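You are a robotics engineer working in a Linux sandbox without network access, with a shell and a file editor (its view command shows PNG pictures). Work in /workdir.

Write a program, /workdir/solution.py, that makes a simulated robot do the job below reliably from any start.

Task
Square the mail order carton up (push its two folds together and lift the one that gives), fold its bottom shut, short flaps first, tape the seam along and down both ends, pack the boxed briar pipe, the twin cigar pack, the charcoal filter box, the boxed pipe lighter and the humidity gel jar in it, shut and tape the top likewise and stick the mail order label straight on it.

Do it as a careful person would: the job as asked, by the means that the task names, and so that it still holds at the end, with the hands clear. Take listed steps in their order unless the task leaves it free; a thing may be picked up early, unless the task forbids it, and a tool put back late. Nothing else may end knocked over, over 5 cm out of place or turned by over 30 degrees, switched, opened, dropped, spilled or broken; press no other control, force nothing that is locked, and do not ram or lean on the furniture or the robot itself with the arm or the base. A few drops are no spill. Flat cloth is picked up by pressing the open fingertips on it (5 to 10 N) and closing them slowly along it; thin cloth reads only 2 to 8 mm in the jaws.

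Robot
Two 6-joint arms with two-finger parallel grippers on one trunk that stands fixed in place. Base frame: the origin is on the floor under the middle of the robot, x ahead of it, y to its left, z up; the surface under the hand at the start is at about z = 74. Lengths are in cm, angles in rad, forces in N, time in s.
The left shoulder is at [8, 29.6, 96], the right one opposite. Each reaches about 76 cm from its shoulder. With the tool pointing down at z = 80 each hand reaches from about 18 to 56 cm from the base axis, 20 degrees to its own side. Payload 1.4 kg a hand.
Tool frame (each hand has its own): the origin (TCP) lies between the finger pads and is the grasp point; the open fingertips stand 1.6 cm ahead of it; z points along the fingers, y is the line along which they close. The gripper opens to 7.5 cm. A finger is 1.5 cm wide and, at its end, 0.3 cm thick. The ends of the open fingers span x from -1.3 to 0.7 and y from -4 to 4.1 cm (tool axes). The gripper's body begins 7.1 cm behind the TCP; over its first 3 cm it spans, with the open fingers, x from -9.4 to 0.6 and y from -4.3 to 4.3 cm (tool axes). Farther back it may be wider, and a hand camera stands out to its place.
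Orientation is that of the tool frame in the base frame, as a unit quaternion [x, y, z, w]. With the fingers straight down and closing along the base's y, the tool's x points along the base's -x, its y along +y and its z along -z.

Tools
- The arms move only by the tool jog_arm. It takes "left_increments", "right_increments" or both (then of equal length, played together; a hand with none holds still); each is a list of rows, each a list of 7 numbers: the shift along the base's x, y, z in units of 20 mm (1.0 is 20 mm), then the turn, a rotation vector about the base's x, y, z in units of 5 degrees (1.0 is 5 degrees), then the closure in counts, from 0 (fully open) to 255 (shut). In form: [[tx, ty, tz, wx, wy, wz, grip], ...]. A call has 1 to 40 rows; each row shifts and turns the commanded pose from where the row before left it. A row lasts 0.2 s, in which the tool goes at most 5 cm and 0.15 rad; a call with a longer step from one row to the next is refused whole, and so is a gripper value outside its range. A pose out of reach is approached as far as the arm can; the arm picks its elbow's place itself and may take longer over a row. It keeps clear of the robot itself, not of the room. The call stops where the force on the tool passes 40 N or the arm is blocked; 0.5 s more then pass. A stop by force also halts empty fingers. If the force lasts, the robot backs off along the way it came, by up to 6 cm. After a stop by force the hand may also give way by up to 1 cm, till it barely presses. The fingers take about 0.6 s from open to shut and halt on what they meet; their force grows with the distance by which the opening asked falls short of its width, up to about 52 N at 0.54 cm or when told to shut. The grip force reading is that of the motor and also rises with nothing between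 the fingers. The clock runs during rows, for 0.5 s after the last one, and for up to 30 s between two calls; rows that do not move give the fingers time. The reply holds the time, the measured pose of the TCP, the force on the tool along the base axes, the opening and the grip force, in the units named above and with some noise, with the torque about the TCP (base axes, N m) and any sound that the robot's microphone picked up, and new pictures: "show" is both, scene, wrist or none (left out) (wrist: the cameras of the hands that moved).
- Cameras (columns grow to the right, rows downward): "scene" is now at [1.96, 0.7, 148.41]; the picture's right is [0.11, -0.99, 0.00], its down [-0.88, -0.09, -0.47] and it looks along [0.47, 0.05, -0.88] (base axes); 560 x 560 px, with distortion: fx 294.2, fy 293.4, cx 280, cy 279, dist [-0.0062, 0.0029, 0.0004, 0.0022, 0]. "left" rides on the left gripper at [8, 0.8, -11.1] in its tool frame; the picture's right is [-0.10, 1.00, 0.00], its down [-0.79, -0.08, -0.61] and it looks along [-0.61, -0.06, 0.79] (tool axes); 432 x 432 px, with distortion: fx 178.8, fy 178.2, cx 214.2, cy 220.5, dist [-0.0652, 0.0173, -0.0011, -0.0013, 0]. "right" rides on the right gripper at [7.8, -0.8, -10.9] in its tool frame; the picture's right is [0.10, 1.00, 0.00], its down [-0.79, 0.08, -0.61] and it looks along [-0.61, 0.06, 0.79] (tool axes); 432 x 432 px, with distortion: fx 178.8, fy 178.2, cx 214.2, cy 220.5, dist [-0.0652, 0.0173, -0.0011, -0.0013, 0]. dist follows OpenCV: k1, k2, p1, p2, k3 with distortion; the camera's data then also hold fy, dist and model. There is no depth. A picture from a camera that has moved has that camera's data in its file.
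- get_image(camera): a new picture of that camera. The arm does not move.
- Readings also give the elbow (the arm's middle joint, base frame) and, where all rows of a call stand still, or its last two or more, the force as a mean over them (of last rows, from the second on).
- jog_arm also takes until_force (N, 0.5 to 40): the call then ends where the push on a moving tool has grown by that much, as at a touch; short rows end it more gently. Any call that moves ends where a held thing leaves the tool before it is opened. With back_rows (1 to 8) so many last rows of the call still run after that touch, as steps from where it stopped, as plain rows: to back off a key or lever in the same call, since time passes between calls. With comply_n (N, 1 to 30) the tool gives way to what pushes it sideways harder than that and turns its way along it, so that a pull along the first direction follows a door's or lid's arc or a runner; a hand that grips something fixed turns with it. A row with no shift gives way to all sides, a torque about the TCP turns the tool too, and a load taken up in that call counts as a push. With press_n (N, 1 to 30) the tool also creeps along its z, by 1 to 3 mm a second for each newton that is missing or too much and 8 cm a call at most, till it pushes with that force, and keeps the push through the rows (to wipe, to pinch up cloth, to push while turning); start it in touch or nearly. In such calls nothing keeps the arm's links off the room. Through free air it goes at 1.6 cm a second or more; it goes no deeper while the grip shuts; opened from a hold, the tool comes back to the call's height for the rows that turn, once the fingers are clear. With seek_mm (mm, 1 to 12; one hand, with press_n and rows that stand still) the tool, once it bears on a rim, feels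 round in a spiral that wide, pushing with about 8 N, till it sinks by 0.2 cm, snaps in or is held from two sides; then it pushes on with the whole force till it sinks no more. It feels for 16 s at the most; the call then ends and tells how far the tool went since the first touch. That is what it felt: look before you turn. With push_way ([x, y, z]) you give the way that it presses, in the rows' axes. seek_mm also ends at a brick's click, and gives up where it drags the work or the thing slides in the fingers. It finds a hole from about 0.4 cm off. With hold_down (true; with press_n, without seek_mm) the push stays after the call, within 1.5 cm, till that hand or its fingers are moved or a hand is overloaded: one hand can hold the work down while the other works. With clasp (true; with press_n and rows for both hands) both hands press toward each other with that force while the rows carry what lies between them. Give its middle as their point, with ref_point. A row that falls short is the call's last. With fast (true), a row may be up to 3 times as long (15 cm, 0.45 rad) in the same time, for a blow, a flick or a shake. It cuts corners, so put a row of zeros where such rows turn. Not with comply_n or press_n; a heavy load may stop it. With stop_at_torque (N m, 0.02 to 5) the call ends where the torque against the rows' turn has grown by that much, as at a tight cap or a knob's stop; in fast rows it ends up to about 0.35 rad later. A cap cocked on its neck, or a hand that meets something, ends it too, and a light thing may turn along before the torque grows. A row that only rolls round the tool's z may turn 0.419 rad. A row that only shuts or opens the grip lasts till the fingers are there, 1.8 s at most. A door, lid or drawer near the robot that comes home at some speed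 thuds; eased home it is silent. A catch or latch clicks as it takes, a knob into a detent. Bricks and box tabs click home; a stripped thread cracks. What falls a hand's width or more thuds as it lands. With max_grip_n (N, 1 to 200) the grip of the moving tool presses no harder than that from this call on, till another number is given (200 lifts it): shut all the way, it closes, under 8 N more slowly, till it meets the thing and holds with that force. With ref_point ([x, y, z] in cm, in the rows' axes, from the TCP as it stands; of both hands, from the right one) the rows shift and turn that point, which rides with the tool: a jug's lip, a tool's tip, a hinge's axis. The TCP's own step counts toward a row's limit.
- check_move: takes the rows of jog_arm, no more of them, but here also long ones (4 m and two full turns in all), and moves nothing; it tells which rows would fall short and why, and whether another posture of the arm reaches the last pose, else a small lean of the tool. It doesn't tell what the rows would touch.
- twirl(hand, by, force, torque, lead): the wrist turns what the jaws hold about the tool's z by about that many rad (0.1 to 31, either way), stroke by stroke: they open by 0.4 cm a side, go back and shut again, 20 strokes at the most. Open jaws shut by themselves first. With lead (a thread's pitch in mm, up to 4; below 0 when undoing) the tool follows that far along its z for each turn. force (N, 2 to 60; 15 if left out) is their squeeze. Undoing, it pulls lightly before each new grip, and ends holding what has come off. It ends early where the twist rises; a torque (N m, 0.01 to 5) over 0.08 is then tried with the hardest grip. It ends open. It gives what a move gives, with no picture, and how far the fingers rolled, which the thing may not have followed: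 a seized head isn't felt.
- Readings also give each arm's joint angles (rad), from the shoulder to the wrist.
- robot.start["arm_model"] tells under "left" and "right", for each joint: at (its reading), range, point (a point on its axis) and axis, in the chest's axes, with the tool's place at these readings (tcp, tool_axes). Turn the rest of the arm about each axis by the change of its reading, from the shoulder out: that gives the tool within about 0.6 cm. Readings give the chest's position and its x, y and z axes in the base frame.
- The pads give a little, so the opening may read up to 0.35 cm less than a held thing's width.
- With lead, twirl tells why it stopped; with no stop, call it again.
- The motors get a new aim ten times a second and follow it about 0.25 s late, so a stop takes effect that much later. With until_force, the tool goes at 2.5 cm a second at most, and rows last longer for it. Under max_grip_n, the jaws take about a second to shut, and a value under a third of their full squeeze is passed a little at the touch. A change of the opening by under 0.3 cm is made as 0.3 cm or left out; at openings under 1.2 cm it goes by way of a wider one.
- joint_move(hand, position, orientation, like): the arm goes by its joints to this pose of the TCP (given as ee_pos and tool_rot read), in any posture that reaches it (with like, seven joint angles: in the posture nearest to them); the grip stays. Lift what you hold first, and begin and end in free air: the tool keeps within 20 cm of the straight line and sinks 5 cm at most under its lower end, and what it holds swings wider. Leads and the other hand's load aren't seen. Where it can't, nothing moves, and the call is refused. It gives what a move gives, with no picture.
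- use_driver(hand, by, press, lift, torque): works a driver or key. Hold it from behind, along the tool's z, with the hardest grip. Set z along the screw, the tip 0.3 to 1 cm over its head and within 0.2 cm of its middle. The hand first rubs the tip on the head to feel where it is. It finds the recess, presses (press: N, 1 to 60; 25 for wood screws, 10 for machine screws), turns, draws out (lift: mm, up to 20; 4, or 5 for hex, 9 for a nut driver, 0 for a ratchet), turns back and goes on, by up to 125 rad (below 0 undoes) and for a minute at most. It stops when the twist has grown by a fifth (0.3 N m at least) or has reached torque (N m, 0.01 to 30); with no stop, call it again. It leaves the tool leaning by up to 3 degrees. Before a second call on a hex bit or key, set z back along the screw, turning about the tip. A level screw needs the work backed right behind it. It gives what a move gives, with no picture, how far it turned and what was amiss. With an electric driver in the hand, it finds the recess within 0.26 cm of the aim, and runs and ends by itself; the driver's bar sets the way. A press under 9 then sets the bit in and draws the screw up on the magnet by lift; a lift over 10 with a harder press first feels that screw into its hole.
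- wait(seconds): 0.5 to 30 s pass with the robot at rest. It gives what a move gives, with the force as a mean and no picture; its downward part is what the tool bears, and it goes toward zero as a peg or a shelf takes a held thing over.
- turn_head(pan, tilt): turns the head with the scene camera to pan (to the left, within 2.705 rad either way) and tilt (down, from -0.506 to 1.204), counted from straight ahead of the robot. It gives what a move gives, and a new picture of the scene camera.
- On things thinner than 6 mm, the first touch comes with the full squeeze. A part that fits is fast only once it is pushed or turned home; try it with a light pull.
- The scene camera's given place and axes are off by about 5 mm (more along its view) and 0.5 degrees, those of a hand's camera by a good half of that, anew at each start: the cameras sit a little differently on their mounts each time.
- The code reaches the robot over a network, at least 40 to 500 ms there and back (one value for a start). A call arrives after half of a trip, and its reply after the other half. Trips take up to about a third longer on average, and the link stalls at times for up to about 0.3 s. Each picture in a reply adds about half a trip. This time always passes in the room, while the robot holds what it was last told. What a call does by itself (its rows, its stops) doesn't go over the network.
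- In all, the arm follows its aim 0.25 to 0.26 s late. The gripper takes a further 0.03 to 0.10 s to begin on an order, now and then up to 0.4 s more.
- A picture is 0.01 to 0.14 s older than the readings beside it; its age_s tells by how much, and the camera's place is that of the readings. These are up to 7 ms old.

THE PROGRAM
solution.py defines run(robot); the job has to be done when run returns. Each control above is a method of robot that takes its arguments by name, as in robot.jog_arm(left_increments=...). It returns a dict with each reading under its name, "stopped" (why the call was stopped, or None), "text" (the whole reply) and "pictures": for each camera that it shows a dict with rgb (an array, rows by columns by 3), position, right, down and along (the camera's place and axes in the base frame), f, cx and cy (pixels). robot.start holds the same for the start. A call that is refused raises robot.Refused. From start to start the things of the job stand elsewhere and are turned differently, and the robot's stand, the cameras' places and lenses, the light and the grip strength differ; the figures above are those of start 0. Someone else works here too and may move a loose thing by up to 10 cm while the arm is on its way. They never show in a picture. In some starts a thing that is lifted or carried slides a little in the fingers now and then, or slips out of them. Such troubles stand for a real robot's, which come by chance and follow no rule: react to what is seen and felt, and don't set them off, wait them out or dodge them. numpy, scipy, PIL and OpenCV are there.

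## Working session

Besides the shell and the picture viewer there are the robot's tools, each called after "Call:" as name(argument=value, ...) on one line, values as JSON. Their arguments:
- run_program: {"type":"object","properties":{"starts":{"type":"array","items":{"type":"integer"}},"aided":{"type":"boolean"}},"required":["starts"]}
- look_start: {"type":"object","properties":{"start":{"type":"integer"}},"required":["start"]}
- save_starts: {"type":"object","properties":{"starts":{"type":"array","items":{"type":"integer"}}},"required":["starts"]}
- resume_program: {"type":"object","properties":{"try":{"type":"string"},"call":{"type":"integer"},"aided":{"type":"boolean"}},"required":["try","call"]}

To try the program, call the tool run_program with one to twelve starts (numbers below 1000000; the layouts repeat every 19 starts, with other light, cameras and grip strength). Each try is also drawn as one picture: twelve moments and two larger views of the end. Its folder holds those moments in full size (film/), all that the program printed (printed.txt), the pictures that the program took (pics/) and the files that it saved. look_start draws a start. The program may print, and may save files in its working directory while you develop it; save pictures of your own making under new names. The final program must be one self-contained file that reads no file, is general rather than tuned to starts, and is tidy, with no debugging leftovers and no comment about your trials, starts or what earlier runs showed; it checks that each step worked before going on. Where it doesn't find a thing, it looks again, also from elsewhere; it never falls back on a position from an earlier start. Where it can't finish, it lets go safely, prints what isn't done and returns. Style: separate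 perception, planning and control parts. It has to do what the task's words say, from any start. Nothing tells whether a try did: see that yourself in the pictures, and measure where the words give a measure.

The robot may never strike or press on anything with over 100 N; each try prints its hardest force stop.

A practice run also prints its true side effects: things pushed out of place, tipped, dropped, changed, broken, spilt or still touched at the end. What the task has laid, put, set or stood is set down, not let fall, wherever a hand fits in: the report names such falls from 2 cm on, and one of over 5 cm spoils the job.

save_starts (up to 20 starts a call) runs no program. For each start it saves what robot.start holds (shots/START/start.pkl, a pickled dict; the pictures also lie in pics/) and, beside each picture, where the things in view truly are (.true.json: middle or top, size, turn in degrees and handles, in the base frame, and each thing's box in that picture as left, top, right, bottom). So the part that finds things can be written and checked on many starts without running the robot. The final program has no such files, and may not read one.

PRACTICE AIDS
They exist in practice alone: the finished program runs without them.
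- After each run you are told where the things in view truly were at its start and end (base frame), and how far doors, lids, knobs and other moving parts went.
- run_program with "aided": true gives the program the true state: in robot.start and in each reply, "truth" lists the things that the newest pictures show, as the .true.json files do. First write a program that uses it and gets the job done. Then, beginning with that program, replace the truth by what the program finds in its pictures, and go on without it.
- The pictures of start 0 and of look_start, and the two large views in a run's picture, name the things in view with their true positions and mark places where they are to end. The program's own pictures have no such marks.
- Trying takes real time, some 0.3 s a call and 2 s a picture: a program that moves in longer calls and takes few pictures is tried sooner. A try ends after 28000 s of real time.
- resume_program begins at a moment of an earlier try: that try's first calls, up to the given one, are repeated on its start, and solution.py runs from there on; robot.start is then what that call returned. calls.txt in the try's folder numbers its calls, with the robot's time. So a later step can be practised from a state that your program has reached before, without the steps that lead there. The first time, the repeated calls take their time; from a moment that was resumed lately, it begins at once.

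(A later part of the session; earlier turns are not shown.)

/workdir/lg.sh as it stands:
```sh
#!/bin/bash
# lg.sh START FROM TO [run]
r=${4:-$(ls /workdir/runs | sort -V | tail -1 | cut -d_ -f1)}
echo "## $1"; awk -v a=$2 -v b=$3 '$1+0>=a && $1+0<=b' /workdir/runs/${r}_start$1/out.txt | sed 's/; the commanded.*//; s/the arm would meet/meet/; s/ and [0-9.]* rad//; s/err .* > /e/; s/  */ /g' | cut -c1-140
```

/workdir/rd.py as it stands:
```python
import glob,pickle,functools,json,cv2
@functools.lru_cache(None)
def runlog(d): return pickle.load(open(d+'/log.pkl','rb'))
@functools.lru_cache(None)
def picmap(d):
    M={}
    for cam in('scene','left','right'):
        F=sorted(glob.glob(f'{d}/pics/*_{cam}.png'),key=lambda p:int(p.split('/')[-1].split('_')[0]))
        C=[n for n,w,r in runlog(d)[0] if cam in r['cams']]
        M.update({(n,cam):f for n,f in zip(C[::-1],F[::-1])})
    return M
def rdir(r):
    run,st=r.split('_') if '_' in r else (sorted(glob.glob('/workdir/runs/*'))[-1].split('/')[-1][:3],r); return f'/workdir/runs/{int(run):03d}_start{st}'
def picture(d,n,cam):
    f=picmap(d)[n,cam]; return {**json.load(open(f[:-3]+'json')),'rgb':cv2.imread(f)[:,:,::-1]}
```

```bash
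cd /workdir && cat src/70_skills.py src/35_world.py
```

```text
# ======================================================================================
# Skills: looking, travelling and carrying
# ======================================================================================

CARTON = "carton"
HOME = {LEFT: np.array([-0.3, -0.61, 1.93, 0.89, 1.38, -0.14]), RIGHT: np.array([-0.96, -0.61, 1.93, 0.89, 1.38, -0.14])}
GAZES = [(-0.15, 1.0, {}), (-0.8, 1.1, {RIGHT: (1.5, 0.8, -0.8)}), (0.3, 0.95, {LEFT: (-0.66, 0, 0)})]
CALIBRATION_POSTURES = np.array([[-0.08, 0.28, 1.31, 1.38, 1.25, 1.16], [0.21, -0.26, 2.37, 0.56, 1.78, 0.77],
                                 [0.62, -0.07, 1.6, 1.4, 1.98, 0.37], [0.62, -0.26, 2.16, 1.09, 1.83, -1.2]])
GOODS_GRIP, GOODS_WEIGHT, CARTON_WEIGHT, HANDLE_WIDTH = 14, 0.6, 1.1, 2.2


def holds(hand, name):
    """Whether the opening fits the thing. A box may have tumbled onto its side."""
    return np.abs(hand.width - (HANDLE_WIDTH if name == GUN else SHAPES[name].size[1:])).min() < 0.9


class Worker:
    def __init__(self, robot):
        self.body, self.world = Body(robot), World()
        self.carried, self.pinched, self.guesses = {}, {}, []
        self.chosen, self.doubts = {}, collections.Counter()

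    @property
    def arms(self):
        return {name: hand.arm for name, hand in self.body.hands.items()}

    def other(self, hand):
        return self.body.right if hand == LEFT else self.body.left

    def sight(self, hand):
        return Sight(hand, self.body.picture(hand), self.body.hands[hand].readings)

    def look(self, *hands):
        """Views of the scene camera and of the given hands' cameras."""
        errors = self.world.errors
        return [corrected(self.body.picture("scene"), errors["scene"])] + [self.sight(hand).corrected(errors[hand]) for hand in hands]

    def look_from_above(self, place):
        self.travel(LEFT, look_down().way(self.choose(look_down(), place), place)["enter"][0])
        views = self.look(LEFT)
        self.park(LEFT)
        return views

    def find(self, *names):
        """Searches with the hands parked; for what is missing, again with head and arms turned, and behind the carton."""
        missing = self.world.survey(*self.look(), names)
        if not missing:
            return
        parked = [hand for hand in SIDE if self.is_parked(hand)]
        for pan, tilt, turns in GAZES[1:] + GAZES[:1]:
            self.body.turn_head(pan, tilt)
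            if parked:
                self.body.swing({hand: [HOME[hand] + np.r_[turns.get(hand, ZERO), ZERO]] for hand in parked})
            missing = missing and self.world.survey(*self.look(), missing)
        for left in (10, -6):
            if missing and self.world.carton and LEFT in parked:
                behind = replace(self.rim(), yaw=0).sub(15, left)
                missing = self.world.survey(self.look_from_above(behind)[1], missing)
        expect(not set(missing) - {LEAFLET}, "not found: " + ", ".join(missing))

    def get_ready(self):
        self.body.swing({hand: [HOME[hand]] for hand in SIDE})
        self.body.turn_head(*GAZES[0][:2])
        self.find(*SHAPES)
        scene, before, sights = self.body.picture("scene"), dict(self.world.places), []
        for posture in CALIBRATION_POSTURES:
            self.body.swing({hand: [posture] for hand in SIDE})
            sights += [self.sight(hand) for hand in SIDE]
        self.body.swing({hand: [HOME[hand]] for hand in SIDE})
        self.find(*SHAPES)
        marks = {name: before[name] for name in (FLAT, PIPE, FILTERS, LIGHTER, JAR)
                 if norm(before[name].at() - self.world.places[name].at()) < 0.6}
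        errors = calibrate(scene, sights, marks) if FLAT in marks else None
        expect(errors, "the cameras could not be calibrated")
        self.world.errors, self.world.table = errors, None
        for name, hand in self.body.hands.items():
            hand.recalibrate(calibrated_arm(name, errors[name]))
        self.find(*SHAPES)

    def see_carton(self, loose=1.0):
        """Looks with the scene camera and, failing that, with the hands' cameras too."""
        held = [box for hand in self.body.hands.values() for box in hand.held_boxes()]
        guesses, self.guesses = self.guesses, []
        return any(self.world.follow_carton([view.without(held, 4) for view in self.look(*hands)], loose, guesses)
                   for hands in ((), SIDE))

    def find_carton(self, loose=1.0):
        """Parks the hands and looks. Flaps that were shut may have sprung open."""
        self.park(*SIDE)
        self.guesses += [self.world.carton.but(upper=AJAR)] * int(self.world.carton.upper[0] > 60)
        expect(self.see_carton(loose), "the carton is not as it was left")

    def go(self, name, goal, opening=None):
        hand = self.body.hands[name]
        route = plan_route(hand.arm, hand.wanted, goal, max(hand.width, opening or 0), hand.cargo.balls,
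                           self.world.obstacles(carton=True), self.other(name).balls())
        if route is None:
            raise Trouble(f"the {name} arm finds no free way")
        self.body.swing({name: route}, opening, 0.6 if hand.cargo.weight else 1.0)

    def travel(self, hand, aim):
        self.go(hand, self.arms[hand].reach(aim), aim.opening)

    def is_parked(self, hand):
        return np.allclose(self.body.hands[hand].wanted, HOME[hand], atol=0.15)

    def park(self, *hands):
        for hand in hands:
            if not self.is_parked(hand):
                self.go(hand, HOME[hand])

    def rate(self, gesture, place, thing=CARTON):
        handled = self.world.boards if thing == CARTON else self.world.places[thing].put(SHAPES[thing].bounds) * (thing == FEEDER)
        return gesture.rate(self.arms[gesture.hand], place, self.world.obstacles((thing,), thing != CARTON),
                            handled, self.other(gesture.hand).balls())

    def choose(self, gesture, place, thing=CARTON):
        """The best style. One that has just led into trouble counts as worse."""
        costs = self.rate(gesture, place, thing)
        if costs.min() > HOPELESS:
            raise Trouble(f"the {gesture.hand} hand cannot get at the {thing}")
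        choices = [(gesture.hand, gesture.name, thing, style) for style in range(len(costs))]
        style = (costs + [0.3 * self.doubts[choice] for choice in choices]).argmin()
        self.chosen[gesture.hand] = choices[style]
        return style

    def approach(self, thing, where, *gestures):
        """Takes the hands to the start of the gestures, looks again, and follows a thing that has been moved.

        where() gives the gestures' frame. Gives the gestures' ways.
        """
        hands = [gesture.hand for gesture in gestures]
        for _ in range(3):
            place, styles = where(), []
            for gesture in gestures:
                styles.append(self.choose(gesture, place, thing))
                self.travel(gesture.hand, gesture.way(styles[-1], place)[gesture.rated[0]][0])
            if thing == CARTON:
                self.see_carton()
            elif not self.world.confirm(self.look(*hands), thing):
                self.park(*hands)
                self.find(thing)
                continue
            if where().is_near(place, 2.5, 10):
                return [gesture.way(style, where()) for gesture, style in zip(gestures, styles)]
        raise Trouble(f"the {thing} is not where it was seen")

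    def pick(self, name, gesture):
        """Lifts a good or the gun, and gives the style in which it is held."""
        hand = self.body.hands[gesture.hand]
        way, = self.approach(name, lambda: self.world.places[name], gesture)
        above, grip = way["enter"]
        self.body.move(**{hand.name: [above, grip]}, speed=7)
        self.body.settle(hand.name)
        self.body.grip(hand.name, force=HARDEST_GRIP if name == GUN else GOODS_GRIP)
        place = self.world.places.pop(name)
        expect(holds(hand, name), f"the {name} is not in the fingers")
        weight, centre = (GUN_WEIGHT, GUN_CENTRE) if name == GUN else (GOODS_WEIGHT, ZERO)
        hand.cargo = Cargo.of(place.put(SHAPES[name].bounds), grip, weight, place.at(*centre))
        self.carried[hand.name] = name, way
        self.body.move(**{hand.name: above.but(opening=SHUT)}, speed=7)
        expect(holds(hand, name), f"the {name} has left the fingers")
        return way.style

    def put(self, hand, aims):
        """Lowers what a hand carries through the aims until it bears on its rest, and lets go."""
        (name, _), hand, rest = self.carried[hand], self.body.hands[hand], aims[-1]
        expect(holds(hand, name), f"the {name} has left the fingers")
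        down = [aim.but(opening=SHUT) for aim in (*aims[:-1], rest.moved(Z))]
        self.body.move(**{hand.name: down}, speed=7)
        self.body.settle(hand.name)
        self.body.move(**{hand.name: rest.but(opening=SHUT, force=-2 * Z)}, speed=3)
        hand.cargo = Cargo()
        del self.carried[hand.name]
        self.body.move(**{hand.name: rest.but(opening=SHUT, force=-Z)}, hold=2)
        self.body.grip(hand.name, rest.opening)
        self.body.move(**{hand.name: aims[::-1]}, speed=7)

    def set_down(self, hand, spot=None):
        """Sets what a hand carries on a spot, or back where it was."""
        name, way = self.carried[hand]
        way = way.at(spot or way.place)
        self.travel(hand, way["enter"][0].but(opening=SHUT))
        self.put(hand, way["enter"])
        self.world.places[name] = way.place

    def shift(self, name, gesture, spot):
        self.pick(name, gesture)
        self.set_down(gesture.hand, spot)

    def drag_to(self, thing, where, place):
        """The hands go on by as much as friction has held them back."""
        ways = self.approach(thing, where, *side_by_side(*(drag(hand, thing == FLAT) for hand in SIDE), self.arms, (where(), place)))
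        self.body.move(*(way["enter"] + way.gliding("press", place) for way in ways), speed=5)
        self.body.move(*([hand.aim.moved(-hand.miss * (1, 1, 0)), hand.aim] + way.at(place)["enter"][::-1]
                         for hand, way in zip(self.body.hands.values(), ways)), speed=5)

    def rim(self):
        return self.world.carton.rim

    def pinch(self, gesture):
        """Takes hold of a flap of the standing carton, unless the hand has it already. Gives the gesture's way."""
        if gesture.hand not in self.pinched:
            way, = self.approach(CARTON, self.rim, gesture)
            self.body.move(**{gesture.hand: way["enter"]}, speed=6)
            expect(0.1 < self.body.grip(gesture.hand) < 1, "the flap is not in the fingers")
            self.pinched[gesture.hand] = way
        return self.pinched[gesture.hand]

    def release(self, hand):
        if hand in self.pinched:
            leave = self.pinched.pop(hand)["leave"]
            self.body.grip(hand, leave[0].opening)
            self.body.move(**{hand: leave}, speed=7)

    def let_go(self):
        """Eases all pushes, backs the hands off, puts back what they carry and parks them."""
        hands = self.body.hands
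        self.carried = {name: load for name, load in self.carried.items() if holds(hands[name], load[0])}
        self.pinched = {}
        empty = [name for name in hands if name not in self.carried and not self.is_parked(name)]
        for name in empty:
            hands[name].cargo = Cargo()
        moves = [self.body.relax]
        for move, names in ((self.back_off, empty), (self.park, empty), (self.set_down, self.carried), (self.park, SIDE)):
            moves += [functools.partial(move, name) for name in names]
        for move in moves:
            with contextlib.suppress(Trouble):
                move()

    def back_off(self, name):
        def room(aim):
            centres, radii = hand.arm.balls(hand.arm.reach(aim), hand.width)
            return min((gaps(centres, self.world.obstacles()) - radii).min(), 1.0)

        hand = self.body.hands[name]
        if hand.width > 0.1:
            self.body.grip(name, min(hand.width + 2.5, WIDE))
        ways_out = [hand.aim.backed(back).moved(up * Z) for back, up in ((5, 0), (3, 4), (0, 5))]
        self.body.move(**{name: max(ways_out, key=room)}, speed=5)

# ======================================================================================
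# Perception: keeping track of the carton and the other things
# ======================================================================================

@dataclass
class Carton:
    """The opened carton. It stands or lies; `upper` are the flaps that point up or to the robot."""
    place: Place
    lying: bool = False
    shear: float = 90.0
    upper: tuple = (0, 0, 0, 0)
    lower: tuple = (0, 0, 0, 0)

    @property
    def height(self):
        return WALL + (FLAP if self.lower[1] < 45 else BOARD / 2)

    @property
    def rim(self):
        """The frame at the height of the upper hinges, in the middle of the carton once it is square."""
        return self.place.sub(WIDTH / 2 * (sind(self.shear) - 1), -WIDTH / 2 * cosd(self.shear), up=self.height)

    @property
    def solids(self):
        if self.lying:
            return self.place.put(lying_solids(self.shear, self.upper, self.lower))
        return self.place.sub(up=self.height - WALL / 2).put(tube_solids(self.shear, self.upper, self.lower))

    def but(self, **changes):
        return replace(self, **changes)

    def under(self, place):
        """The carton that stands with its rim's frame over a place."""
        return self.but(place=place.sub(WIDTH / 2 * (1 - sind(self.shear)), WIDTH / 2 * cosd(self.shear)), lying=False)


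def fit_carton(views, guess, loose):
    """Fits place and bends to the outline; `loose` is how far (degrees) the shear may be off."""
    def carton(values):
        sway = values[8] * np.array([1, 0, -1, 0])
        return guess.but(place=Place(*values[:3]), shear=values[3], upper=tuple(values[4:8]),
                         lower=tuple(guess.lower + sway))

    bends = [0.5 if bend > 87 else 6 for bend in guess.upper]
    fit = fit_outlines(lambda values: [(view, carton(values).solids, "card") for view in views],
                       [*guess.place, guess.shear, *guess.upper, 0], [2, 2, 6, loose, *bends, 3], (14, 10, 7, 5, 3, 2, 2))
    return fit.support, carton(fit.values)


def overlay_carton(view, guess, loose, table):
    """Shifts, turns and shears the guess until its silhouette covers the most card."""
    room = view.silhouette(table.put([np.vstack([TABLE_TOP, TABLE_TOP + 25 * Z])]))
    evidence = cv2.pyrDown((2 * view.mask("card") * room - 1) * (1 - view.hidden))
    middle = guess.place.at(up=guess.height / 2)
    pixel = view.project(middle)
    reach = int(7 * view.focal[0] / norm(middle - view.position))
    trials = []
    for turned, shear in itertools.product(range(-30, 31, 6), np.arange(-(loose // 5), loose // 5 + 1) * 10):
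        trial = guess.but(place=guess.place.sub(yaw=turned), shear=max(guess.shear + shear, 3))
        scores = cv2.matchTemplate(np.pad(evidence, reach), cv2.pyrDown(view.silhouette(trial.solids)), cv2.TM_CCORR)
        _, score, _, spot = cv2.minMaxLoc(scores)
        x, y, _ = view.on_level(pixel + 2 * (np.array(spot) - reach), middle[2])[0]
        trials.append((score, trial.but(place=Place(x, y, trial.place.yaw))))
    return max(trials, key=lambda trial: trial[0])[1]


class World:
    """Where the table, the carton and the other things were last seen."""

    def __init__(self):
        self.errors = {"scene": np.zeros(6), LEFT: np.zeros(15), RIGHT: np.zeros(15)}
        self.table = None
        self.carton = None
        self.places = {}

    @property
    def boards(self):
        return self.carton.solids if self.carton else []

    def solids(self, but=()):
        solids = [solid for name, place in self.places.items() if name not in but for solid in place.put(SHAPES[name].solids)]
        return solids + self.boards

    def bounds(self, but=()):
        return [box for name, place in self.places.items() if name not in but for box in place.put(SHAPES[name].bounds)]

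    def obstacles(self, but=(), carton=False):
        """The loose things, the robot's trunk and whatever may stand beyond the table's edges."""
        depth, width = TABLE_SIZE / 2 + 10
        walls = [corners((depth, depth + 30), (-width, width), (-74, 100))]
        walls += [corners((10 - depth, depth), (side * width, side * (width + 30)), (-74, 100)) for side in (1, -1)]
        return self.bounds(but) + self.table.put(walls) + TRUNK + self.boards * carton

    def room_on_table(self, points):
        return (TABLE_SIZE / 2 - np.abs(self.table.local(points)[..., :2])).min(-1)

    def survey(self, scene, names):
        """Looks for things in the scene camera's view and tells which were not found."""
        self.table = self.table or find_table(scene)
        if self.table is None:
            return list(names)
        missing = []
        for name in names:
            rests_on = [FLAT] if name in self.places and self.places[name].z > TABLE_Z else []
            for near in [self.places[name], None] if name in self.places else [None]:
                place = find_thing(scene, name, self.table, self.solids(but=(name, *rests_on)), near)
                if place and name != LEAFLET:
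                    place = fit_thing([scene], name, place, self.bounds((name,)) + self.boards)
                if place:
                    self.places[name] = place
                    break
            else:
                missing.append(name)
        return missing

    def confirm(self, views, name):
        """Refines the place of a thing and tells whether it still lies there. For a good, the hand's view comes first."""
        for some in [views] * (name not in GOODS) + [[view] for view in views[::-1]]:
            place = fit_thing(some, name, self.places[name], self.bounds((name,)) + self.boards)
            if place:
                self.places[name] = place
                return True
        return False

    def follow_carton(self, views, loose=1.0, guesses=()):
        """Refines the carton's place and shape, also from other guesses, and tells whether it was found."""
        def unobstructed(view):
            clutter = view.silhouette(self.bounds(), 1) * (1 - view.silhouette(self.carton.solids, 2))
            other = copy.copy(view)
            other.hidden = np.maximum(view.hidden, clutter * cv2.dilate(view.mask("card"), np.ones((3, 3))))
            return other

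        views, guesses = [unobstructed(view) for view in views], (self.carton, *guesses)
        fits = [fit_carton(views, guess, loose) for guess in guesses]
        if len(fits) > 1 or fits[0][0] < 0.75:
            fits += [fit_carton(views, overlay_carton(views[0], guess, loose, self.table), loose) for guess in guesses]
        support, carton = max(fits, key=lambda fit: fit[0])
        if support > 0.45:
            self.carton = carton
        return support > 0.45


def shows_tape(view, rim):
    """Whether the seam has a stronger colour than the flaps beside it, all along."""
    def saturation(across, along):
        points, = rim.put([corners(across, along + np.array([-0.5, 0, 0.5]), (0.3,))])
        return np.median(view.sample(view.hsv, view.project(points))[:, 1])

    return all(saturation((-1, 0, 1), along) > saturation((-6, -5, 5, 6), along) + 0.06 for along in np.linspace(-10, 10, 9))


def shows_inside(view, name, carton):
    """Whether a patch of a good's colour is seen through the carton's opening."""
    mouth = view.silhouette(carton.rim.put([corners((1 - WIDTH / 2, WIDTH / 2 - 1), (1 - LENGTH / 2, LENGTH / 2 - 1), (FLAP,))]))
    pixels = (view.mask(SHAPES[name].colour) * mouth * (1 - view.hidden)).sum()
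    return pixels * (norm(view.position - carton.place.at()) / view.focal[0]) ** 2 > 14


def shows_label(view, place):
    return view.share("white", *place.put([corners(range(-2, 6), range(-3, 4), (0,))])) > 0.4


def fit_label(view, guess):
    """The place of the label on the carton, or None."""
    fit = fit_outlines(lambda values: [(view, Place(*values, guess.z).put([LABEL]), "white")], [*guess], (2, 2, 15), (6, 4, 3, 2, 2))
    place = Place(*fit.values, guess.z)
    return place if shows_label(view, place) else None
```

```bash
cd /workdir && cat src/25_things.py; ./lg.sh 27 340 400 077 | cut -c1-220 | head -70
```

```text
# ======================================================================================
# Perception: the things of the job
# ======================================================================================

LENGTH, WIDTH, WALL, FLAP, BOARD = 25.0, 17.0, 10.1, 8.6, 0.35
TABLE_SIZE, TABLE_RIM = np.array([70.0, 130.0]), 1.4
LABEL_LENGTH, LABEL_WIDTH, FEEDER_HEIGHT = 11.4, 7.6, 7.5
PLATE = corners((-20, 15), (-42, 42), (87.5, 89))
TRUNK = [corners((-20, 16.5), (-43, 43), (70, 90)), corners((-7, -0.3), (-3.5, 3.5), (90, 150)),
         corners((1, 11), (25, 35), (90, 98)), corners((1, 11), (-35, -25), (90, 98))]
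TABLE_TOP = corners(*[(-half, half) for half in TABLE_SIZE / 2 - TABLE_RIM], (0,))
LABEL = corners((-LABEL_LENGTH / 2, LABEL_LENGTH / 2), (-LABEL_WIDTH / 2, LABEL_WIDTH / 2), (0,))
PIPE, CIGARS, FILTERS, LIGHTER, JAR = GOODS = "pipe box", "cigar pack", "filter box", "lighter box", "gel jar"
FLAT, GUN, FEEDER, LEAFLET = "flat carton", "tape gun", "label feeder", "leaflet"


def tube_solids(shear=90.0, upper=(0, 0, 0, 0), lower=(0, 0, 0, 0)):
    """The carton's boards about its middle, the tube along z and the long walls along y.

    The flaps' bends are listed for the near, right, far and left wall.
    """
    skew = WIDTH / 2 * np.array([sind(shear), -cosd(shear), 0])
    folds = [LENGTH / 2 * a * Y + b * skew for a, b in ((1, -1), (-1, -1), (-1, 1), (1, 1))]
    solids = []
    for k in range(4):
        start, end = folds[k], folds[(k + 1) % 4]
        along, length = unit(end - start), norm(end - start)
        out = np.array([along[1], -along[0], 0])
        solids.append(start + corners((0, length), (0, BOARD), (-WALL / 2, WALL / 2)) @ [along, out, Z])
        for up, bend in ((Z, upper[k]), (-Z, lower[k])):
            hinge = start + BOARD / 2 * out + (WALL / 2 - 0.4 * (k % 2)) * up
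            axes = [along, cosd(bend) * out + sind(bend) * up, cosd(bend) * up - sind(bend) * out]
            solids.append(hinge + corners((0.3, length - 0.3), (-BOARD / 2, BOARD / 2), (0, FLAP)) @ axes)
    return solids


def lying_solids(shear, upper=(0, 0, 0, 0), lower=(0, 0, 0, 0)):
    """The carton lying on its near wall, about that wall's middle, its upper flaps toward -x."""
    lift = np.array([0, -WIDTH / 2 * cosd(shear), BOARD + WIDTH / 2 * sind(shear)])
    return [solid @ rot_y(-90).T + lift for solid in tube_solids(shear, upper, lower)]


def probes(xs, ys, zs, gap=1.0):
    """Points on a box's top, and pairs of points round it of which one shows what is beside it."""
    def spread(span, inset):
        return np.linspace(span[0] + inset, span[1] - inset, 5)

    ring = [(x, y) for x in spread(xs, gap) for y in (ys[0] - gap, ys[1] + gap)]
    ring += [(x, y) for y in spread(ys, gap) for x in (xs[0] - gap, xs[1] + gap)]
    return (corners(spread(xs, gap / 2), spread(ys, gap / 2), zs[1:]),
            np.array([[(x, y, z) for z in zs] for x, y in ring]))


@dataclass
class Shape:
    """How a thing looks: solids of one colour, its bounds and the probes that find it."""
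    colour: str
    solids: list
    bounds: list
    inside: np.ndarray
    outside: np.ndarray
    period: float = 360.0
    step: float = 1.0

    @property
    def size(self):
        return np.ptp(np.vstack(self.bounds), axis=0)

    @classmethod
    def box(cls, colour, length, width, height, **changes):
        spans = (-length / 2, length / 2), (-width / 2, width / 2), (0, height)
        return replace(cls(colour, [corners(*spans)], [corners(*spans)], *probes(*spans), 180.0), **changes)

    @classmethod
    def flat_carton(cls):
        spans = (-13.6, 13.6), (-LENGTH / 2 - WIDTH, LENGTH / 2), (0, 1.2)
        sheets = list(np.reshape(lying_solids(2.2), (4, -1, 3)))
        return cls("card", sheets, [corners(*spans)], *probes(*spans, gap=2.0), 180.0, 2.0)

    @classmethod
    def gun(cls):
        handle = (-15.3, -3.6), (-2.65, -0.65), (1.4, 4.4)
        bounds = [corners(*handle), corners((-1.8, 9), (-4.5, 6.3), (0, 5.8)), corners((9, 15.4), (-6.3, -2), (0, 5.8))]
        inside, outside = probes(*handle, gap=1.4)
        return cls("gun", [cylinder(3.6, 0.9, 5.4, (0.5, 5.3)), corners(*handle)], bounds,
                   np.vstack([inside, cylinder(3.6, 0.9, 4.6, (5.3,))]),
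                   np.vstack([outside, cylinder(3.6, 0.9, 6.6, (0, 5.3)).reshape(-1, 2, 3)]))

    @classmethod
    def feeder(cls):
        """About the middle of the label, which hangs over the feeder's front."""
        body = (-2.3, 8.5), (-5.8, 5.8), (0, FEEDER_HEIGHT)
        margins = np.vstack([corners((0, 2, 4, 6), (-4.8, 4.8), body[2][1:]), corners((7,), (-4, 0, 4), body[2][1:])])
        paper = corners((-1, 1, 3, 4.8), (-3, 0, 3), body[2][1:] * 2).reshape(-1, 2, 3)
        return cls("dark", [corners(*body)], [corners((-5.7, 8.5), (-6, 6), body[2])], margins,
                   np.vstack([paper, probes(*body, gap=1.5)[1]]), 180.0)

    @classmethod
    def leaflet(cls):
        """It leans back and shows three rows of brown drawings."""
        drawings = [(23, y) for y in (15.5, 5.2, -5.2, -15.5)] + [(14, y) for y in (15.3, 5, -5)] + [(6.5, 10), (6.5, -10)]
        blanks = [(up, y) for up in (23, 14) for y in (10.3, 0, -10.3)] + [(14, -15.5), (6, 0), (6, 18), (6, -18)]
        blanks += [(19, y) for y in (15.5, 5.2, -5.2, -15.5)] + [(10, 12), (10, -12), (0.5, 10), (0.5, -10)]

        def on_face(spots):
            return np.array([[(up * sind(25) - 9.6, y + aside, up * cosd(25)) for aside in (-1, 1)] for up, y in spots])

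        sheet = corners((0, 6), (-21, 21), (0, 29.5)) @ rot_y(25).T - 9.6 * X
        return cls("cream", [sheet[:4]], [sheet], on_face(drawings).reshape(-1, 3), on_face(blanks), 45.0)


SHAPES = {
    FLAT: Shape.flat_carton(),
    GUN: Shape.gun(),
    FEEDER: Shape.feeder(),
    PIPE: Shape.box("green", 14.0, 4.8, 3.8),
    JAR: Shape.box("yellow", 4.9, 4.9, 3.9, solids=[cylinder(0, 0, 2.45, (2.9, 3.9))], period=10.0),
    FILTERS: Shape.box("blue", 7.0, 4.5, 3.5),
    LIGHTER: Shape.box("red", 6.5, 4.2, 2.8),
    LEAFLET: Shape.leaflet(),
    CIGARS: Shape.box("ivory", 14.0, 4.4, 2.6),
}


def outline_terms(view, name, place):
    terms = [(view, place.put(SHAPES[name].solids), SHAPES[name].colour)]
    return terms + [(view, place.put([LABEL + FEEDER_HEIGHT * Z]), "white")] * (name == FEEDER)


def find_table(view):
    """The table by its white top and its thin wooden rim."""
    def boxed(image, grow):
        return cv2.boxFilter(image, -1, tuple(int(size) + grow for size in TABLE_SIZE[::-1]), normalize=False,
                             borderType=cv2.BORDER_CONSTANT)

    xs, ys = np.meshgrid(np.arange(-20, 125.0), np.arange(-125, 125.0), indexing="ij")
    guesses = []
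    for yaw in np.arange(-60, 60, 1.5):
        points = np.stack([xs, ys, 0 * xs + TABLE_Z], -1) @ rot_z(yaw).T
        pixels = view.project(points)
        wood, white = (view.sample(view.mask(colour) * (1 - view.hidden), pixels) for colour in ("cream", "white"))
        rim = cv2.morphologyEx(wood, cv2.MORPH_TOPHAT, np.ones((5, 5))) * cv2.dilate(white, np.ones((5, 5)))
        scores = boxed(rim, 3) - boxed(rim, -5) + 0.03 * boxed(white, -3)
        guesses.append((scores.max(), *points.reshape(-1, 3)[scores.argmax(), :2], yaw))
    fit = fit_outlines(lambda values: [(view, Place(*values).put([TABLE_TOP]), "white")], (*max(guesses)[1:], TABLE_Z), (3, 3, 3, 1))
    return Place(*fit.values[:3]) if fit.support > 0.35 else None


def find_thing(view, name, table, known=(), near=None):
    """The rough place of a thing. Searches the table, or the surroundings of `near`, but not what the known solids cover."""
    shape = SHAPES[name]
    free = 1 - view.without(known).hidden
    evidence = (2 * view.mask(shape.colour) - 1) * free - 0.3 * (1 - free)
    spots, = table.put([corners(*(np.arange(-half, half, shape.step) for half in TABLE_SIZE / 2 - 2), (0,))])
    if near is not None:
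        spots = spots[norm(spots - near.at()) < 16] + (near.z - TABLE_Z) * Z

    def seen(points, yaw):
        places = spots[:, None] + points.reshape(-1, 3) @ rot_z(yaw).T
        return view.sample(evidence, view.project(places), -0.3).reshape(len(spots), *points.shape[:-1])

    spots = spots[np.argsort(-seen(shape.inside, table.yaw).mean(1))[:400]]
    yaws = table.yaw + np.arange(-shape.period / 2, shape.period / 2, 7.5)
    scores = np.array([seen(shape.inside, yaw).mean(1) - seen(shape.outside, yaw).min(2).mean(1) for yaw in yaws]) / 2
    turned, spot = np.unravel_index(scores.argmax(), scores.shape)
    return Place(*spots[spot, :2], yaws[turned], spots[spot, 2]) if scores.max() > 0.35 else None


def fit_thing(views, name, guess, others):
    """The place of a thing that lies within about 2 cm of the guess, among other boxes."""
    shape = SHAPES[name]
    views = [view.without_clutter(others, guess.put(shape.bounds), shape.colour) for view in views]
    widest = min(2 * view.focal[0] / norm(view.position - guess.at()) for view in views)
    fit = fit_outlines(lambda values: [term for view in views for term in outline_terms(view, name, Place(*values, guess.z))],
                       [*guess], (2, 2, 15), [reach for reach in (18, 13, 9) if reach < widest] + [6, 4, 3, 2, 2])
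    place = Place(*fit.values, guess.z)
    coloured = name in (FLAT, *GOODS) and any(view.share(shape.colour, *place.put([shape.inside])) > 0.85 for view in views)
    return place if fit.support > (0.2 if coloured else 0.45) and fit.spread[:2].max() < 0.6 else None


## 27
343 SEE 1 (37.8,4.9,-7.4) s91 [-1 -1 -1 -1] e(-0.1,-0.1,0.0)0.1
343 ===== 9 pack the filter box
343 plan stage76 l 0.1 -30 0 0 0
346 CONFIRM filter box 1 (63.6,23.7,0.7) fil(-0.1,0.0,-0.3)
347 stage76/pick154 L(0.0,0.3,0.1) 
348 stage76/pick155 L(-0.1,0.1,-0.3) 
349 stage76/pick156 L(-0.1,0.1,-0.3)w4.40 
350 stage76/pick162 L(-0.1,0.1,-0.5) 
352 set_down305/put171 L(0.2,0.2,0.1) 
353 set_down305/put172 L(-0.2,0.1,-0.2) 
354 set_down305/put173 L(-0.2,0.0,-0.4) 
355 set_down305/put176 
356 set_down305/put177 L(-0.3,0.1,-0.6)w6.49 
357 set_down305/put178 L(-0.2,0.1,-0.5) 
359 SURVEY missing [] fil(-1.3,1.2,-3.0)
359 plan pack364 l 0.1 -10 0 0 0
362 CONFIRM filter box 1 (56.2,25.2,0.1) fil(1.2,1.2,0.1)
362 plan pack364 l 0.1 -10 0 0 0
365 CONFIRM filter box 1 (56.3,25.1,-1.2) fil(1.3,1.1,-1.2)
366 pack364/pick154 L(0.2,0.1,2.5) 
367 pack364/pick155 L(0.1,0.0,2.4) 
368 pack364/pick156 L(0.3,-0.3,2.3)w5.41 
368 PRINT Trouble: the filter box is not in the fingers.
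369 attempt35/let_go230 L(0.2,0.2,0.3)w3.83 
370 attempt35/back_off239 L(0.3,0.4,0.3)w6.31 
371 attempt35/back_off241 L(-0.3,0.4,-1.0) 
373 SEE 1 (37.8,4.9,-7.4) s91 [-1 -1 -1 -1] e(-0.0,-0.1,0.0)0.1
373 plan lies_insid50 l 0.1 20 -90
378 SURVEY missing [] fil(-1.2,1.1,2.3)
378 plan pack364 l 0.1 -10 0 0 0
381 CONFIRM filter box 1 (53.4,23.7,-4.3) fil(-1.2,1.2,-0.3)
382 pack364/pick154 L(0.2,0.0,2.4) 
383 pack364/pick155 L(0.3,0.0,2.4) 
384 pack364/pick156 L(0.9,-0.4,2.4)w5.21 
385 pack364/pick162 L(-0.0,0.1,-0.7)w2.82 
385 plan pack365 l 0.0 -20 0 0 0
387 SEE 1 (37.8,4.9,-7.4) s91 [-1 -1 -1 -1] e(-0.1,-0.1,0.0)0.2
387 PRINT Trouble: the filter box has left the fingers.
388 attempt35/let_go230 
389 attempt35/back_off241 L(0.0,0.0,-0.1) 
391 SEE 1 (37.8,4.9,-7.4) s91 [-1 -1 -1 -1] e(-0.0,-0.1,0.0)0.1
391 plan lies_insid50 l 0.1 20 -90
396 SURVEY missing [] fil(-1.1,1.1,1.9)
396 plan pack364 l 0.1 -10 0 0 0
399 CONFIRM filter box 1 (54.1,23.4,-4.2) fil(-1.2,1.2,-0.2)
400 pack364/pick154 L(0.5,-0.1,2.5) 
```

```bash
cd /workdir && export OMP_NUM_THREADS=1 && cat m.py | head -40; python3 m.py - 1.2 3 077_27:359,362l,365l
```

```text
#!/usr/bin/env python3
"""m.py crop scale cols  RUN_START:call[l|r],call.. ...   (crop 'x0,y0,x1,y1' or -)"""
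import sys,glob,cv2,numpy as np
from mont import grid,label
from rd import *
crop=sys.argv[1]; sc=float(sys.argv[2]); ims=[]
last=sorted(glob.glob('/workdir/runs/*'))[-1].split('/')[-1][:3]
for a in sys.argv[4:]:
    r,cs=a.split(':'); run,st=r.split('_') if '_' in r else (last,r); d=f'/workdir/runs/{int(run):03d}_start{st}'
    for c in cs.split(','):
        cam={'l':'left','r':'right'}.get(c[-1],'scene'); c=c.rstrip('lr')
        for n in (range(int(c.split('-')[0]),int(c.split('-')[1])+1) if '-' in c else [int(c)]):
            if (n,cam) not in picmap(d): continue
            im=cv2.imread(picmap(d)[n,cam])
            if crop!='-':
                x0,y0,x1,y1=map(int,crop.split(',')); im=im[y0:y1,x0:x1] if cam=='scene' else cv2.resize(im,(y1-y0,)*2,interpolation=cv2.INTER_AREA) if sc<1.5 else cv2.resize(im,(int((y1-y0)*sc),)*2,interpolation=cv2.INTER_AREA)
            if cam=='scene' or crop=='-' or sc<1.5: im=cv2.resize(im,None,fx=sc,fy=sc,interpolation=cv2.INTER_CUBIC if sc>1 else cv2.INTER_AREA)
            ims.append(label(im[:,:,::-1],f'{st}:{n}{cam[0]}'))
grid(ims,int(sys.argv[3]))
(672, 2016, 3)
```

View /workdir/v/a.png

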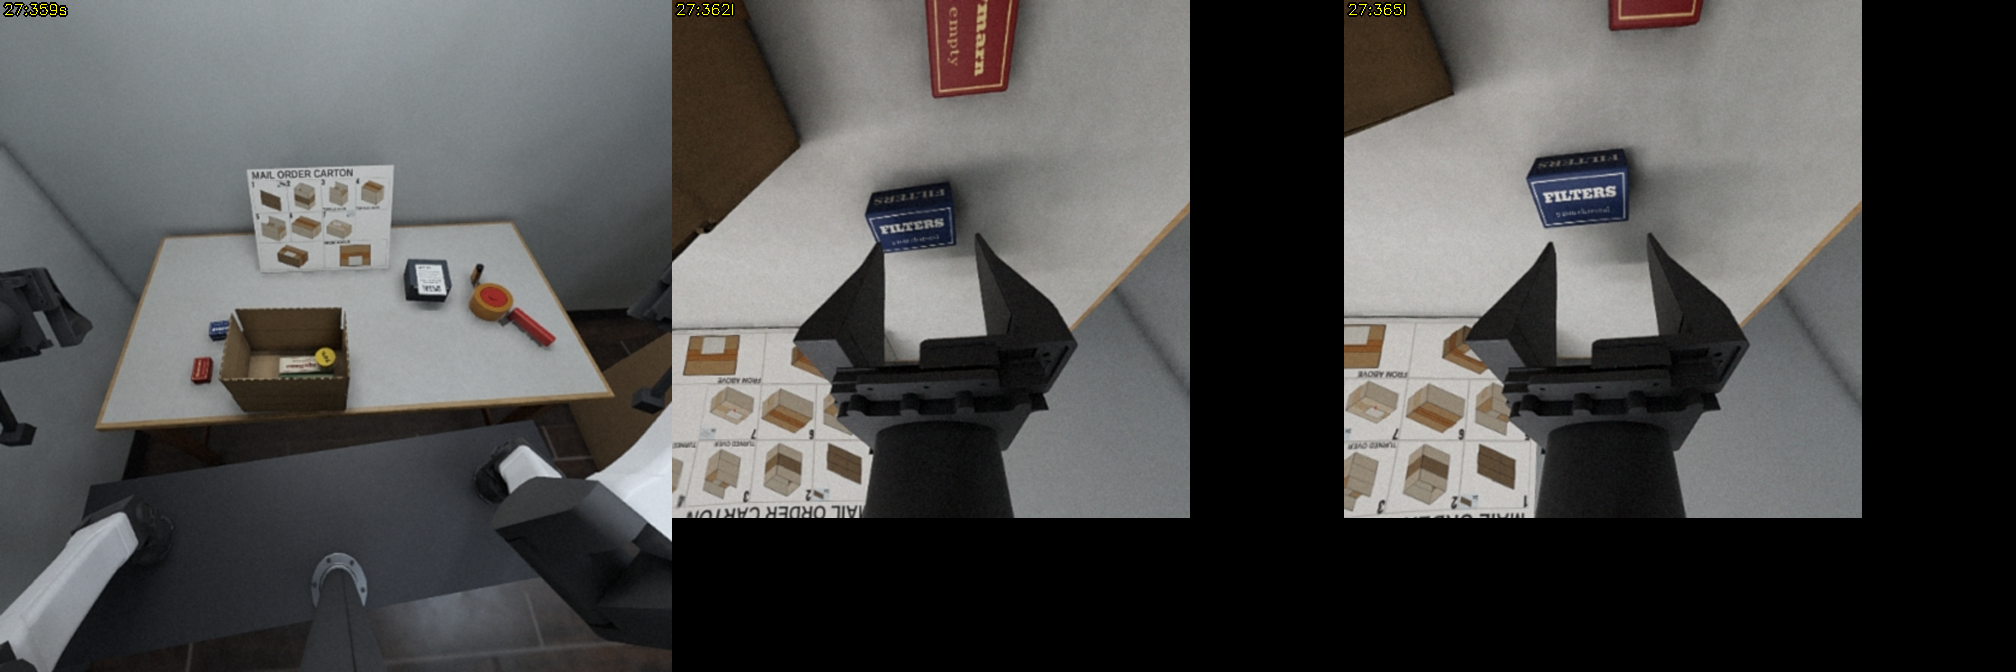

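```bash
cd /workdir && cat src/20_vision.py | sed -n 1,244p; cat rp.py; cat tconf.py
```

```text
# ======================================================================================
# Perception: pictures and outline fitting
# ======================================================================================

# Ranges of hue, saturation and brightness, with the table's white as 1.
COLOURS = {
    "card": ((18, 48), (0.27, 1), (0.06, 9)),
    "red": ((-20, 14), (0.42, 1), (0.07, 9)),
    "gun": ((-20, 44), (0.5, 1), (0.15, 9)),
    "yellow": ((41, 66), (0.52, 1), (0.35, 9)),
    "green": ((68, 160), (0.25, 1), (0.06, 9)),
    "blue": ((205, 240), (0.15, 1), (0.12, 9)),
    "cream": ((-20, 62), (0.06, 0.6), (0.3, 9)),
    "ivory": ((-20, 62), (0.065, 0.31), (0.3, 9)),
    "print": ((-20, 25), (0.12, 1), (0.15, 9)),
    "dark": ((-60, 300), (0, 0.55), (0, 0.58)),
    "white": ((-60, 300), (0, 0.2), (0.58, 9)),
}

LETTERED = "red", "green", "blue", "yellow", "ivory"


class View:
    """A picture, balanced to the white of the room, with the camera that took it."""

    def __init__(self, picture):
        self.position = np.array(picture["position"], float)
        self.axes = frame(np.array(picture["along"], float), np.array(picture["right"], float))
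        self.focal = np.array([picture["f"], picture.get("fy", picture["f"])], float)
        self.centre = np.array([picture["cx"], picture["cy"]], float)
        self.distortion = np.array(picture.get("dist", np.zeros(5)), float)
        rgb = np.asarray(picture["rgb"], np.float32)
        self.rgb = (rgb / self.white_of(rgb)).astype(np.float32)
        self.bleached = (rgb.max(-1) > 252) & (self.rgb.mean(-1) > 1)
        self.light = self.rgb ** 2.2
        self.hsv = cv2.cvtColor(cv2.GaussianBlur(self.rgb, (0, 0), 0.6), cv2.COLOR_RGB2HSV)
        self.hidden = np.zeros(rgb.shape[:2], np.float32)
        self.masks = {}

    @staticmethod
    def white_of(rgb):
        pixels = rgb[::3, ::3].reshape(-1, 3) + 1
        level = pixels.mean(1)
        tint = np.log(pixels / level[:, None])
        bright = (level > np.percentile(level, 60)) & (pixels.max(1) < 255)
        cast = ZERO
        for radius in (0.25, 0.1, 0.05):
            near = bright & (norm(tint - cast) < radius)
            cast = np.median(tint[near], 0) if near.any() else cast
        return np.exp(cast + (0.012, 0, -0.012)) * np.percentile(level, 92)

    def seen_from(self, position, axes):
        other = copy.copy(self)
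        other.position, other.axes = position, axes
        return other

    def brush(self, radius):
        """A square of pixels that reaches about so far on the table."""
        return np.ones((2 * int(radius * self.focal[0] / max(self.position[2] - TABLE_Z, 15)) + 1,) * 2)

    def mask(self, colour):
        """Where a colour shows. Round its red print, ivory may be bleached by the light."""
        if colour not in self.masks:
            hue = (self.hsv[..., 0] + 60) % 360 - 60
            inside = np.ones_like(hue)
            for values, (low, high) in zip((hue, self.hsv[..., 1], self.hsv[..., 2]), COLOURS[colour]):
                inside *= (values >= low) & (values <= high)
            if colour == "ivory":
                inside = np.maximum(inside, self.bleached * cv2.dilate(self.mask("print"), self.brush(1.7)))
            self.masks[colour] = cv2.morphologyEx(inside, cv2.MORPH_CLOSE, self.brush(0.45 * (colour in LETTERED)))
        return self.masks[colour]

    def project(self, points):
        """Pixels of points; those far out of the field of view land outside the picture."""
        local = (points - self.position) @ self.axes
        depth = np.maximum(local[..., 2], 0.5 * norm(local[..., :2]) + 1e-6)
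        x, y = local[..., 0] / depth, local[..., 1] / depth
        k1, k2, p1, p2, k3 = self.distortion
        r = x * x + y * y
        gain = 1 + r * (k1 + r * (k2 + r * k3))
        bent = np.stack([x * gain + 2 * p1 * x * y + p2 * (r + 2 * x * x),
                         y * gain + 2 * p2 * x * y + p1 * (r + 2 * y * y)], -1)
        return bent * self.focal + self.centre

    def on_level(self, pixels, z):
        """Where the rays through pixels meet the height z."""
        flat = (np.asarray(pixels, float).reshape(-1, 1, 2) - self.centre) / self.focal
        flat = cv2.undistortPoints(flat, np.eye(3), self.distortion).reshape(-1, 2)
        rays = np.c_[flat, np.ones(len(flat))] @ self.axes.T
        return self.position + rays * (z - self.position[2]) / np.minimum(rays[:, 2:], -1e-3)

    @staticmethod
    def sample(image, pixels, outside=0.0):
        grid = np.asarray(pixels, np.float32)
        values = cv2.remap(image, grid.reshape(len(grid), -1, 2), None, cv2.INTER_LINEAR,
                           borderMode=cv2.BORDER_CONSTANT, borderValue=outside)
        return values.reshape(grid.shape[:-1] + image.shape[2:])

    def silhouette(self, solids, border=0):
        image = np.zeros_like(self.hidden)
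        for solid in solids:
            cv2.fillConvexPoly(image, cv2.convexHull(np.int32(8 * self.project(solid))), 1, shift=3)
        return cv2.dilate(image, np.ones((2 * border + 1,) * 2))

    def without(self, solids, border=0):
        """The view with all that lies behind the solids marked as hidden."""
        other = copy.copy(self)
        other.hidden = np.maximum(self.hidden, self.silhouette(solids, border))
        return other

    def without_clutter(self, boxes, thing, colour):
        """Hides the boxes that stand before a thing, and of those behind it what has its colour."""
        rays = np.linspace(self.position, np.vstack(thing), 70)[:-2]
        other = self.without([box for box in boxes if gaps(rays, [box]).min() < 1 and box[:, 2].max() > TABLE_Z + 2])
        alike = self.silhouette(boxes) * self.mask(colour) * (1 - self.silhouette(thing, 2))
        other.hidden = np.maximum(other.hidden, cv2.dilate(alike, np.ones((5, 5))))
        return other

    def without_balls(self, centres, radii):
        rays = centres - self.position
        front = (rays @ self.axes[:, 2] > 1) & (norm(rays) > 1.3 * radii)
        ring = cylinder(0, 0, 1, (0,))[::2]
        return self.without([self.position + ray + radius * ring @ frame(ray, self.axes[:, 0]).T
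                             for ray, radius in zip(rays[front], radii[front])], 2)

    def visible(self, pixels):
        return self.sample(self.hidden, pixels, outside=1.0) < 0.01

    def share(self, colour, points):
        """The share of the visible points that show a colour; NaN if few are visible."""
        pixels = self.project(points)
        seen = self.visible(pixels)
        return float(self.sample(self.mask(colour), pixels)[seen].mean()) if seen.mean() > 0.3 else np.nan


class Outline:
    """Points on the silhouette of convex solids, matched to the edges of a colour in a view."""

    def __init__(self, view, solids, colour, reach):
        self.first, self.second, self.part = self.trace(view, solids)
        self.count = 0
        self.normals = self.targets = np.zeros((0, 2))
        if len(self.part):
            self.match(view, solids, colour, reach)

    @staticmethod
    def trace(view, solids):
        def flatten(points):
            rays = points - view.position
            return rays[:, :2] / np.maximum(-rays[:, 2:], 0.5)

        vertices = np.vstack(solids)
        flat = flatten(vertices)
        first, second, part, hulls, offset = [], [], [], [], 0
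        for solid in solids:
            hull = offset + cv2.convexHull(flat[offset:offset + len(solid)].astype(np.float32),
                                           returnPoints=False)[:, 0]
            offset += len(solid)
            hulls.append(flat[hull])
            for i, j in zip(hull, np.roll(hull, -1)):
                length = norm(vertices[i] - vertices[j])
                count = int(np.clip(length / 0.8 + 0.5, 0, 60))
                first += [i] * count
                second += [j] * count
                part += list((np.arange(count) + 0.5) / max(count, 1))
        first, second, part = np.array(first, int), np.array(second, int), np.array(part)[:, None]
        along = flat[second] - flat[first] + 1e-9
        beside = flatten(vertices[first] * (1 - part) + vertices[second] * part)
        free = np.ones(len(part), bool)
        for step in (0.004, 0.02):
            probes = beside + step * unit(along[:, ::-1] * (1, -1))
            for hull in hulls[:len(hulls) * (len(hulls) > 1)]:
                edges, rays = np.roll(hull, -1, 0) - hull, probes[:, None] - hull
                free &= ~(edges[:, 0] * rays[..., 1] > edges[:, 1] * rays[..., 0]).all(1)
        return first[free], second[free], part[free]

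    def pixels(self, view, solids, shift=0.0):
        vertices, part = np.vstack(solids), self.part + shift
        return view.project(vertices[self.first] * (1 - part) + vertices[self.second] * part)

    def match(self, view, solids, colour, reach):
        pixels = self.pixels(view, solids)
        along = unit(self.pixels(view, solids, 1e-3) - pixels + 1e-12)
        normals = along[:, ::-1] * (-1, 1)
        steps = np.arange(-reach - 3, reach + 3.1, 0.5)
        lines = pixels[:, None] + steps[:, None] * normals[:, None]
        shades = sum(view.sample(view.light, lines + k * along[:, None]) for k in (-1, 0, 1)) / 3
        inside, seen = view.sample(view.mask(colour), lines), view.visible(lines)

        def at(values, k):
            return values[:, 6 + k:len(steps) - 6 + k]

        def slope(k):
            return norm(at(shades, k + 1) + at(shades, k + 2) - at(shades, k - 1) - at(shades, k - 2))

        before, peak, after = slope(-1), slope(0), slope(1)
        border = np.maximum(at(inside, -3), at(inside, -5)) * (1 - at(inside, 5))
        score = np.sqrt(peak) * (border > 0.5) * (peak >= before) * (peak >= after)
        score *= at(seen, -5) * at(seen, 5) * np.exp(-0.5 * (steps[6:-6] / reach) ** 2)
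        best = np.arange(len(pixels)), score.argmax(1)
        fine = 0.25 * (after - before)[best] / ((2 * peak - after - before)[best] + 1e-6)
        found = score[best] > 0.3
        self.count = int(view.visible(pixels).sum())
        self.targets = (pixels + (steps[6:-6][best[1]] + fine)[:, None] * normals)[found]
        self.normals = normals[found]
        self.first, self.second, self.part = self.first[found], self.second[found], self.part[found]

    def misses(self, view, solids):
        return ((self.pixels(view, solids) - self.targets) * self.normals).sum(1)


@dataclass
class Fit:
    values: np.ndarray
    support: float
    spread: np.ndarray


def fit_outlines(model, guess, doubt, reaches=(12, 8, 5, 3, 2, 2), prior=None):
    """Fits the values of model(values) -> [(view, solids, colour)] to the views' edges.

    The fit's support is the share of the visible outline that lies on an edge.
    """
    values, doubt = np.array(guess, float), np.array(doubt, float)
    prior = values.copy() if prior is None else prior
    for reach in reaches:
        outlines = [Outline(*term, reach) for term in model(values)]

        def misses(trial):
            return np.concatenate([line.misses(*term[:2]) for line, term in zip(outlines, model(trial))])

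        miss = misses(values)
        slopes = np.stack([(misses(values + step) - miss) / 1e-3 for step in 1e-3 * np.diag(doubt)], 1)
        change, scale = np.zeros(len(values)), max(0.25 * reach, 0.5)
        for widen in (3, 2, 1.5, 1, 1):
            weights = 1 / (1 + ((miss + slopes @ change) / (scale * widen)) ** 2) ** 2 / (2 * scale) ** 2
            normal = slopes.T @ (slopes * weights[:, None]) + np.eye(len(values))
            change = -np.linalg.solve(normal, slopes.T @ (weights * miss) + (values - prior) / doubt)
        values += change * doubt
    hits = (np.abs(misses(values)) < 1.2).sum()
    return Fit(values, hits / max(sum(line.count for line in outlines), 12),
               np.sqrt(np.diag(np.linalg.inv(normal))) * doubt)


"""replay of perception states"""
import lib,sys
from lib import *
from rd import *
def states(r): return runlog(rdir(r))[1]
def replay(r,call):
    d=rdir(r); n,kind,nv,a,st=[s for s in runlog(d)[1] if s[0]==call][0]; D=pickle.loads(st); H=D.pop('hands')
    for h,x in H.items(): x.arm.shift=x.arm.shoulder-Arm(h).shoulder
    job=Job.__new__(Job); job.__dict__.update(D); b=job.body=Body.__new__(Body); b.hands,b.left,b.right=H,H[LEFT],H[RIGHT]
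    L={k:x for k,w,x in runlog(d)[0]}; cams=[(k,L[k]['cams'][0]) for k in range(n-nv+1,n+1)]
    class R:
        def get_image(s,camera): return {'pictures':{camera:picture(d,[k for k,c in cams if c==camera][0],camera)}}
    b.robot=R(); return job,job.look(*[c for k,c in cams[1:]]),a,tru(L[cams[0][0]])
from rp import *
from multiprocessing import Pool
def one(r):
  o=[]; last=None
  for s in states(r):
    if s[1]!='confirm': continue
    job,views,a,T=replay(r,s[0]); w=job.world; n=a[0]
    if last==(n,w.places[n].z): continue
    last=n,w.places[n].z
    t=T.get({**NAMES,GUN:'red tape gun',FEEDER:'label'}.get(n)); ok=w.confirm(views,n); p=w.places[n]
    e=np.round([p.x-t['centre'][0],p.y-t['centre'][1]],1) if t else np.zeros(2)
    if not ok or norm(e)>.55 or n==CIGARS or p.z>74: o.append(f'{s[0]}{n[:3]}{int(ok)}{e}')
  return re.sub(' +',' ',r+' '+' '.join(o))
with Pool(2) as P: print('\n'.join(P.map(one,sys.argv[1:])))
```

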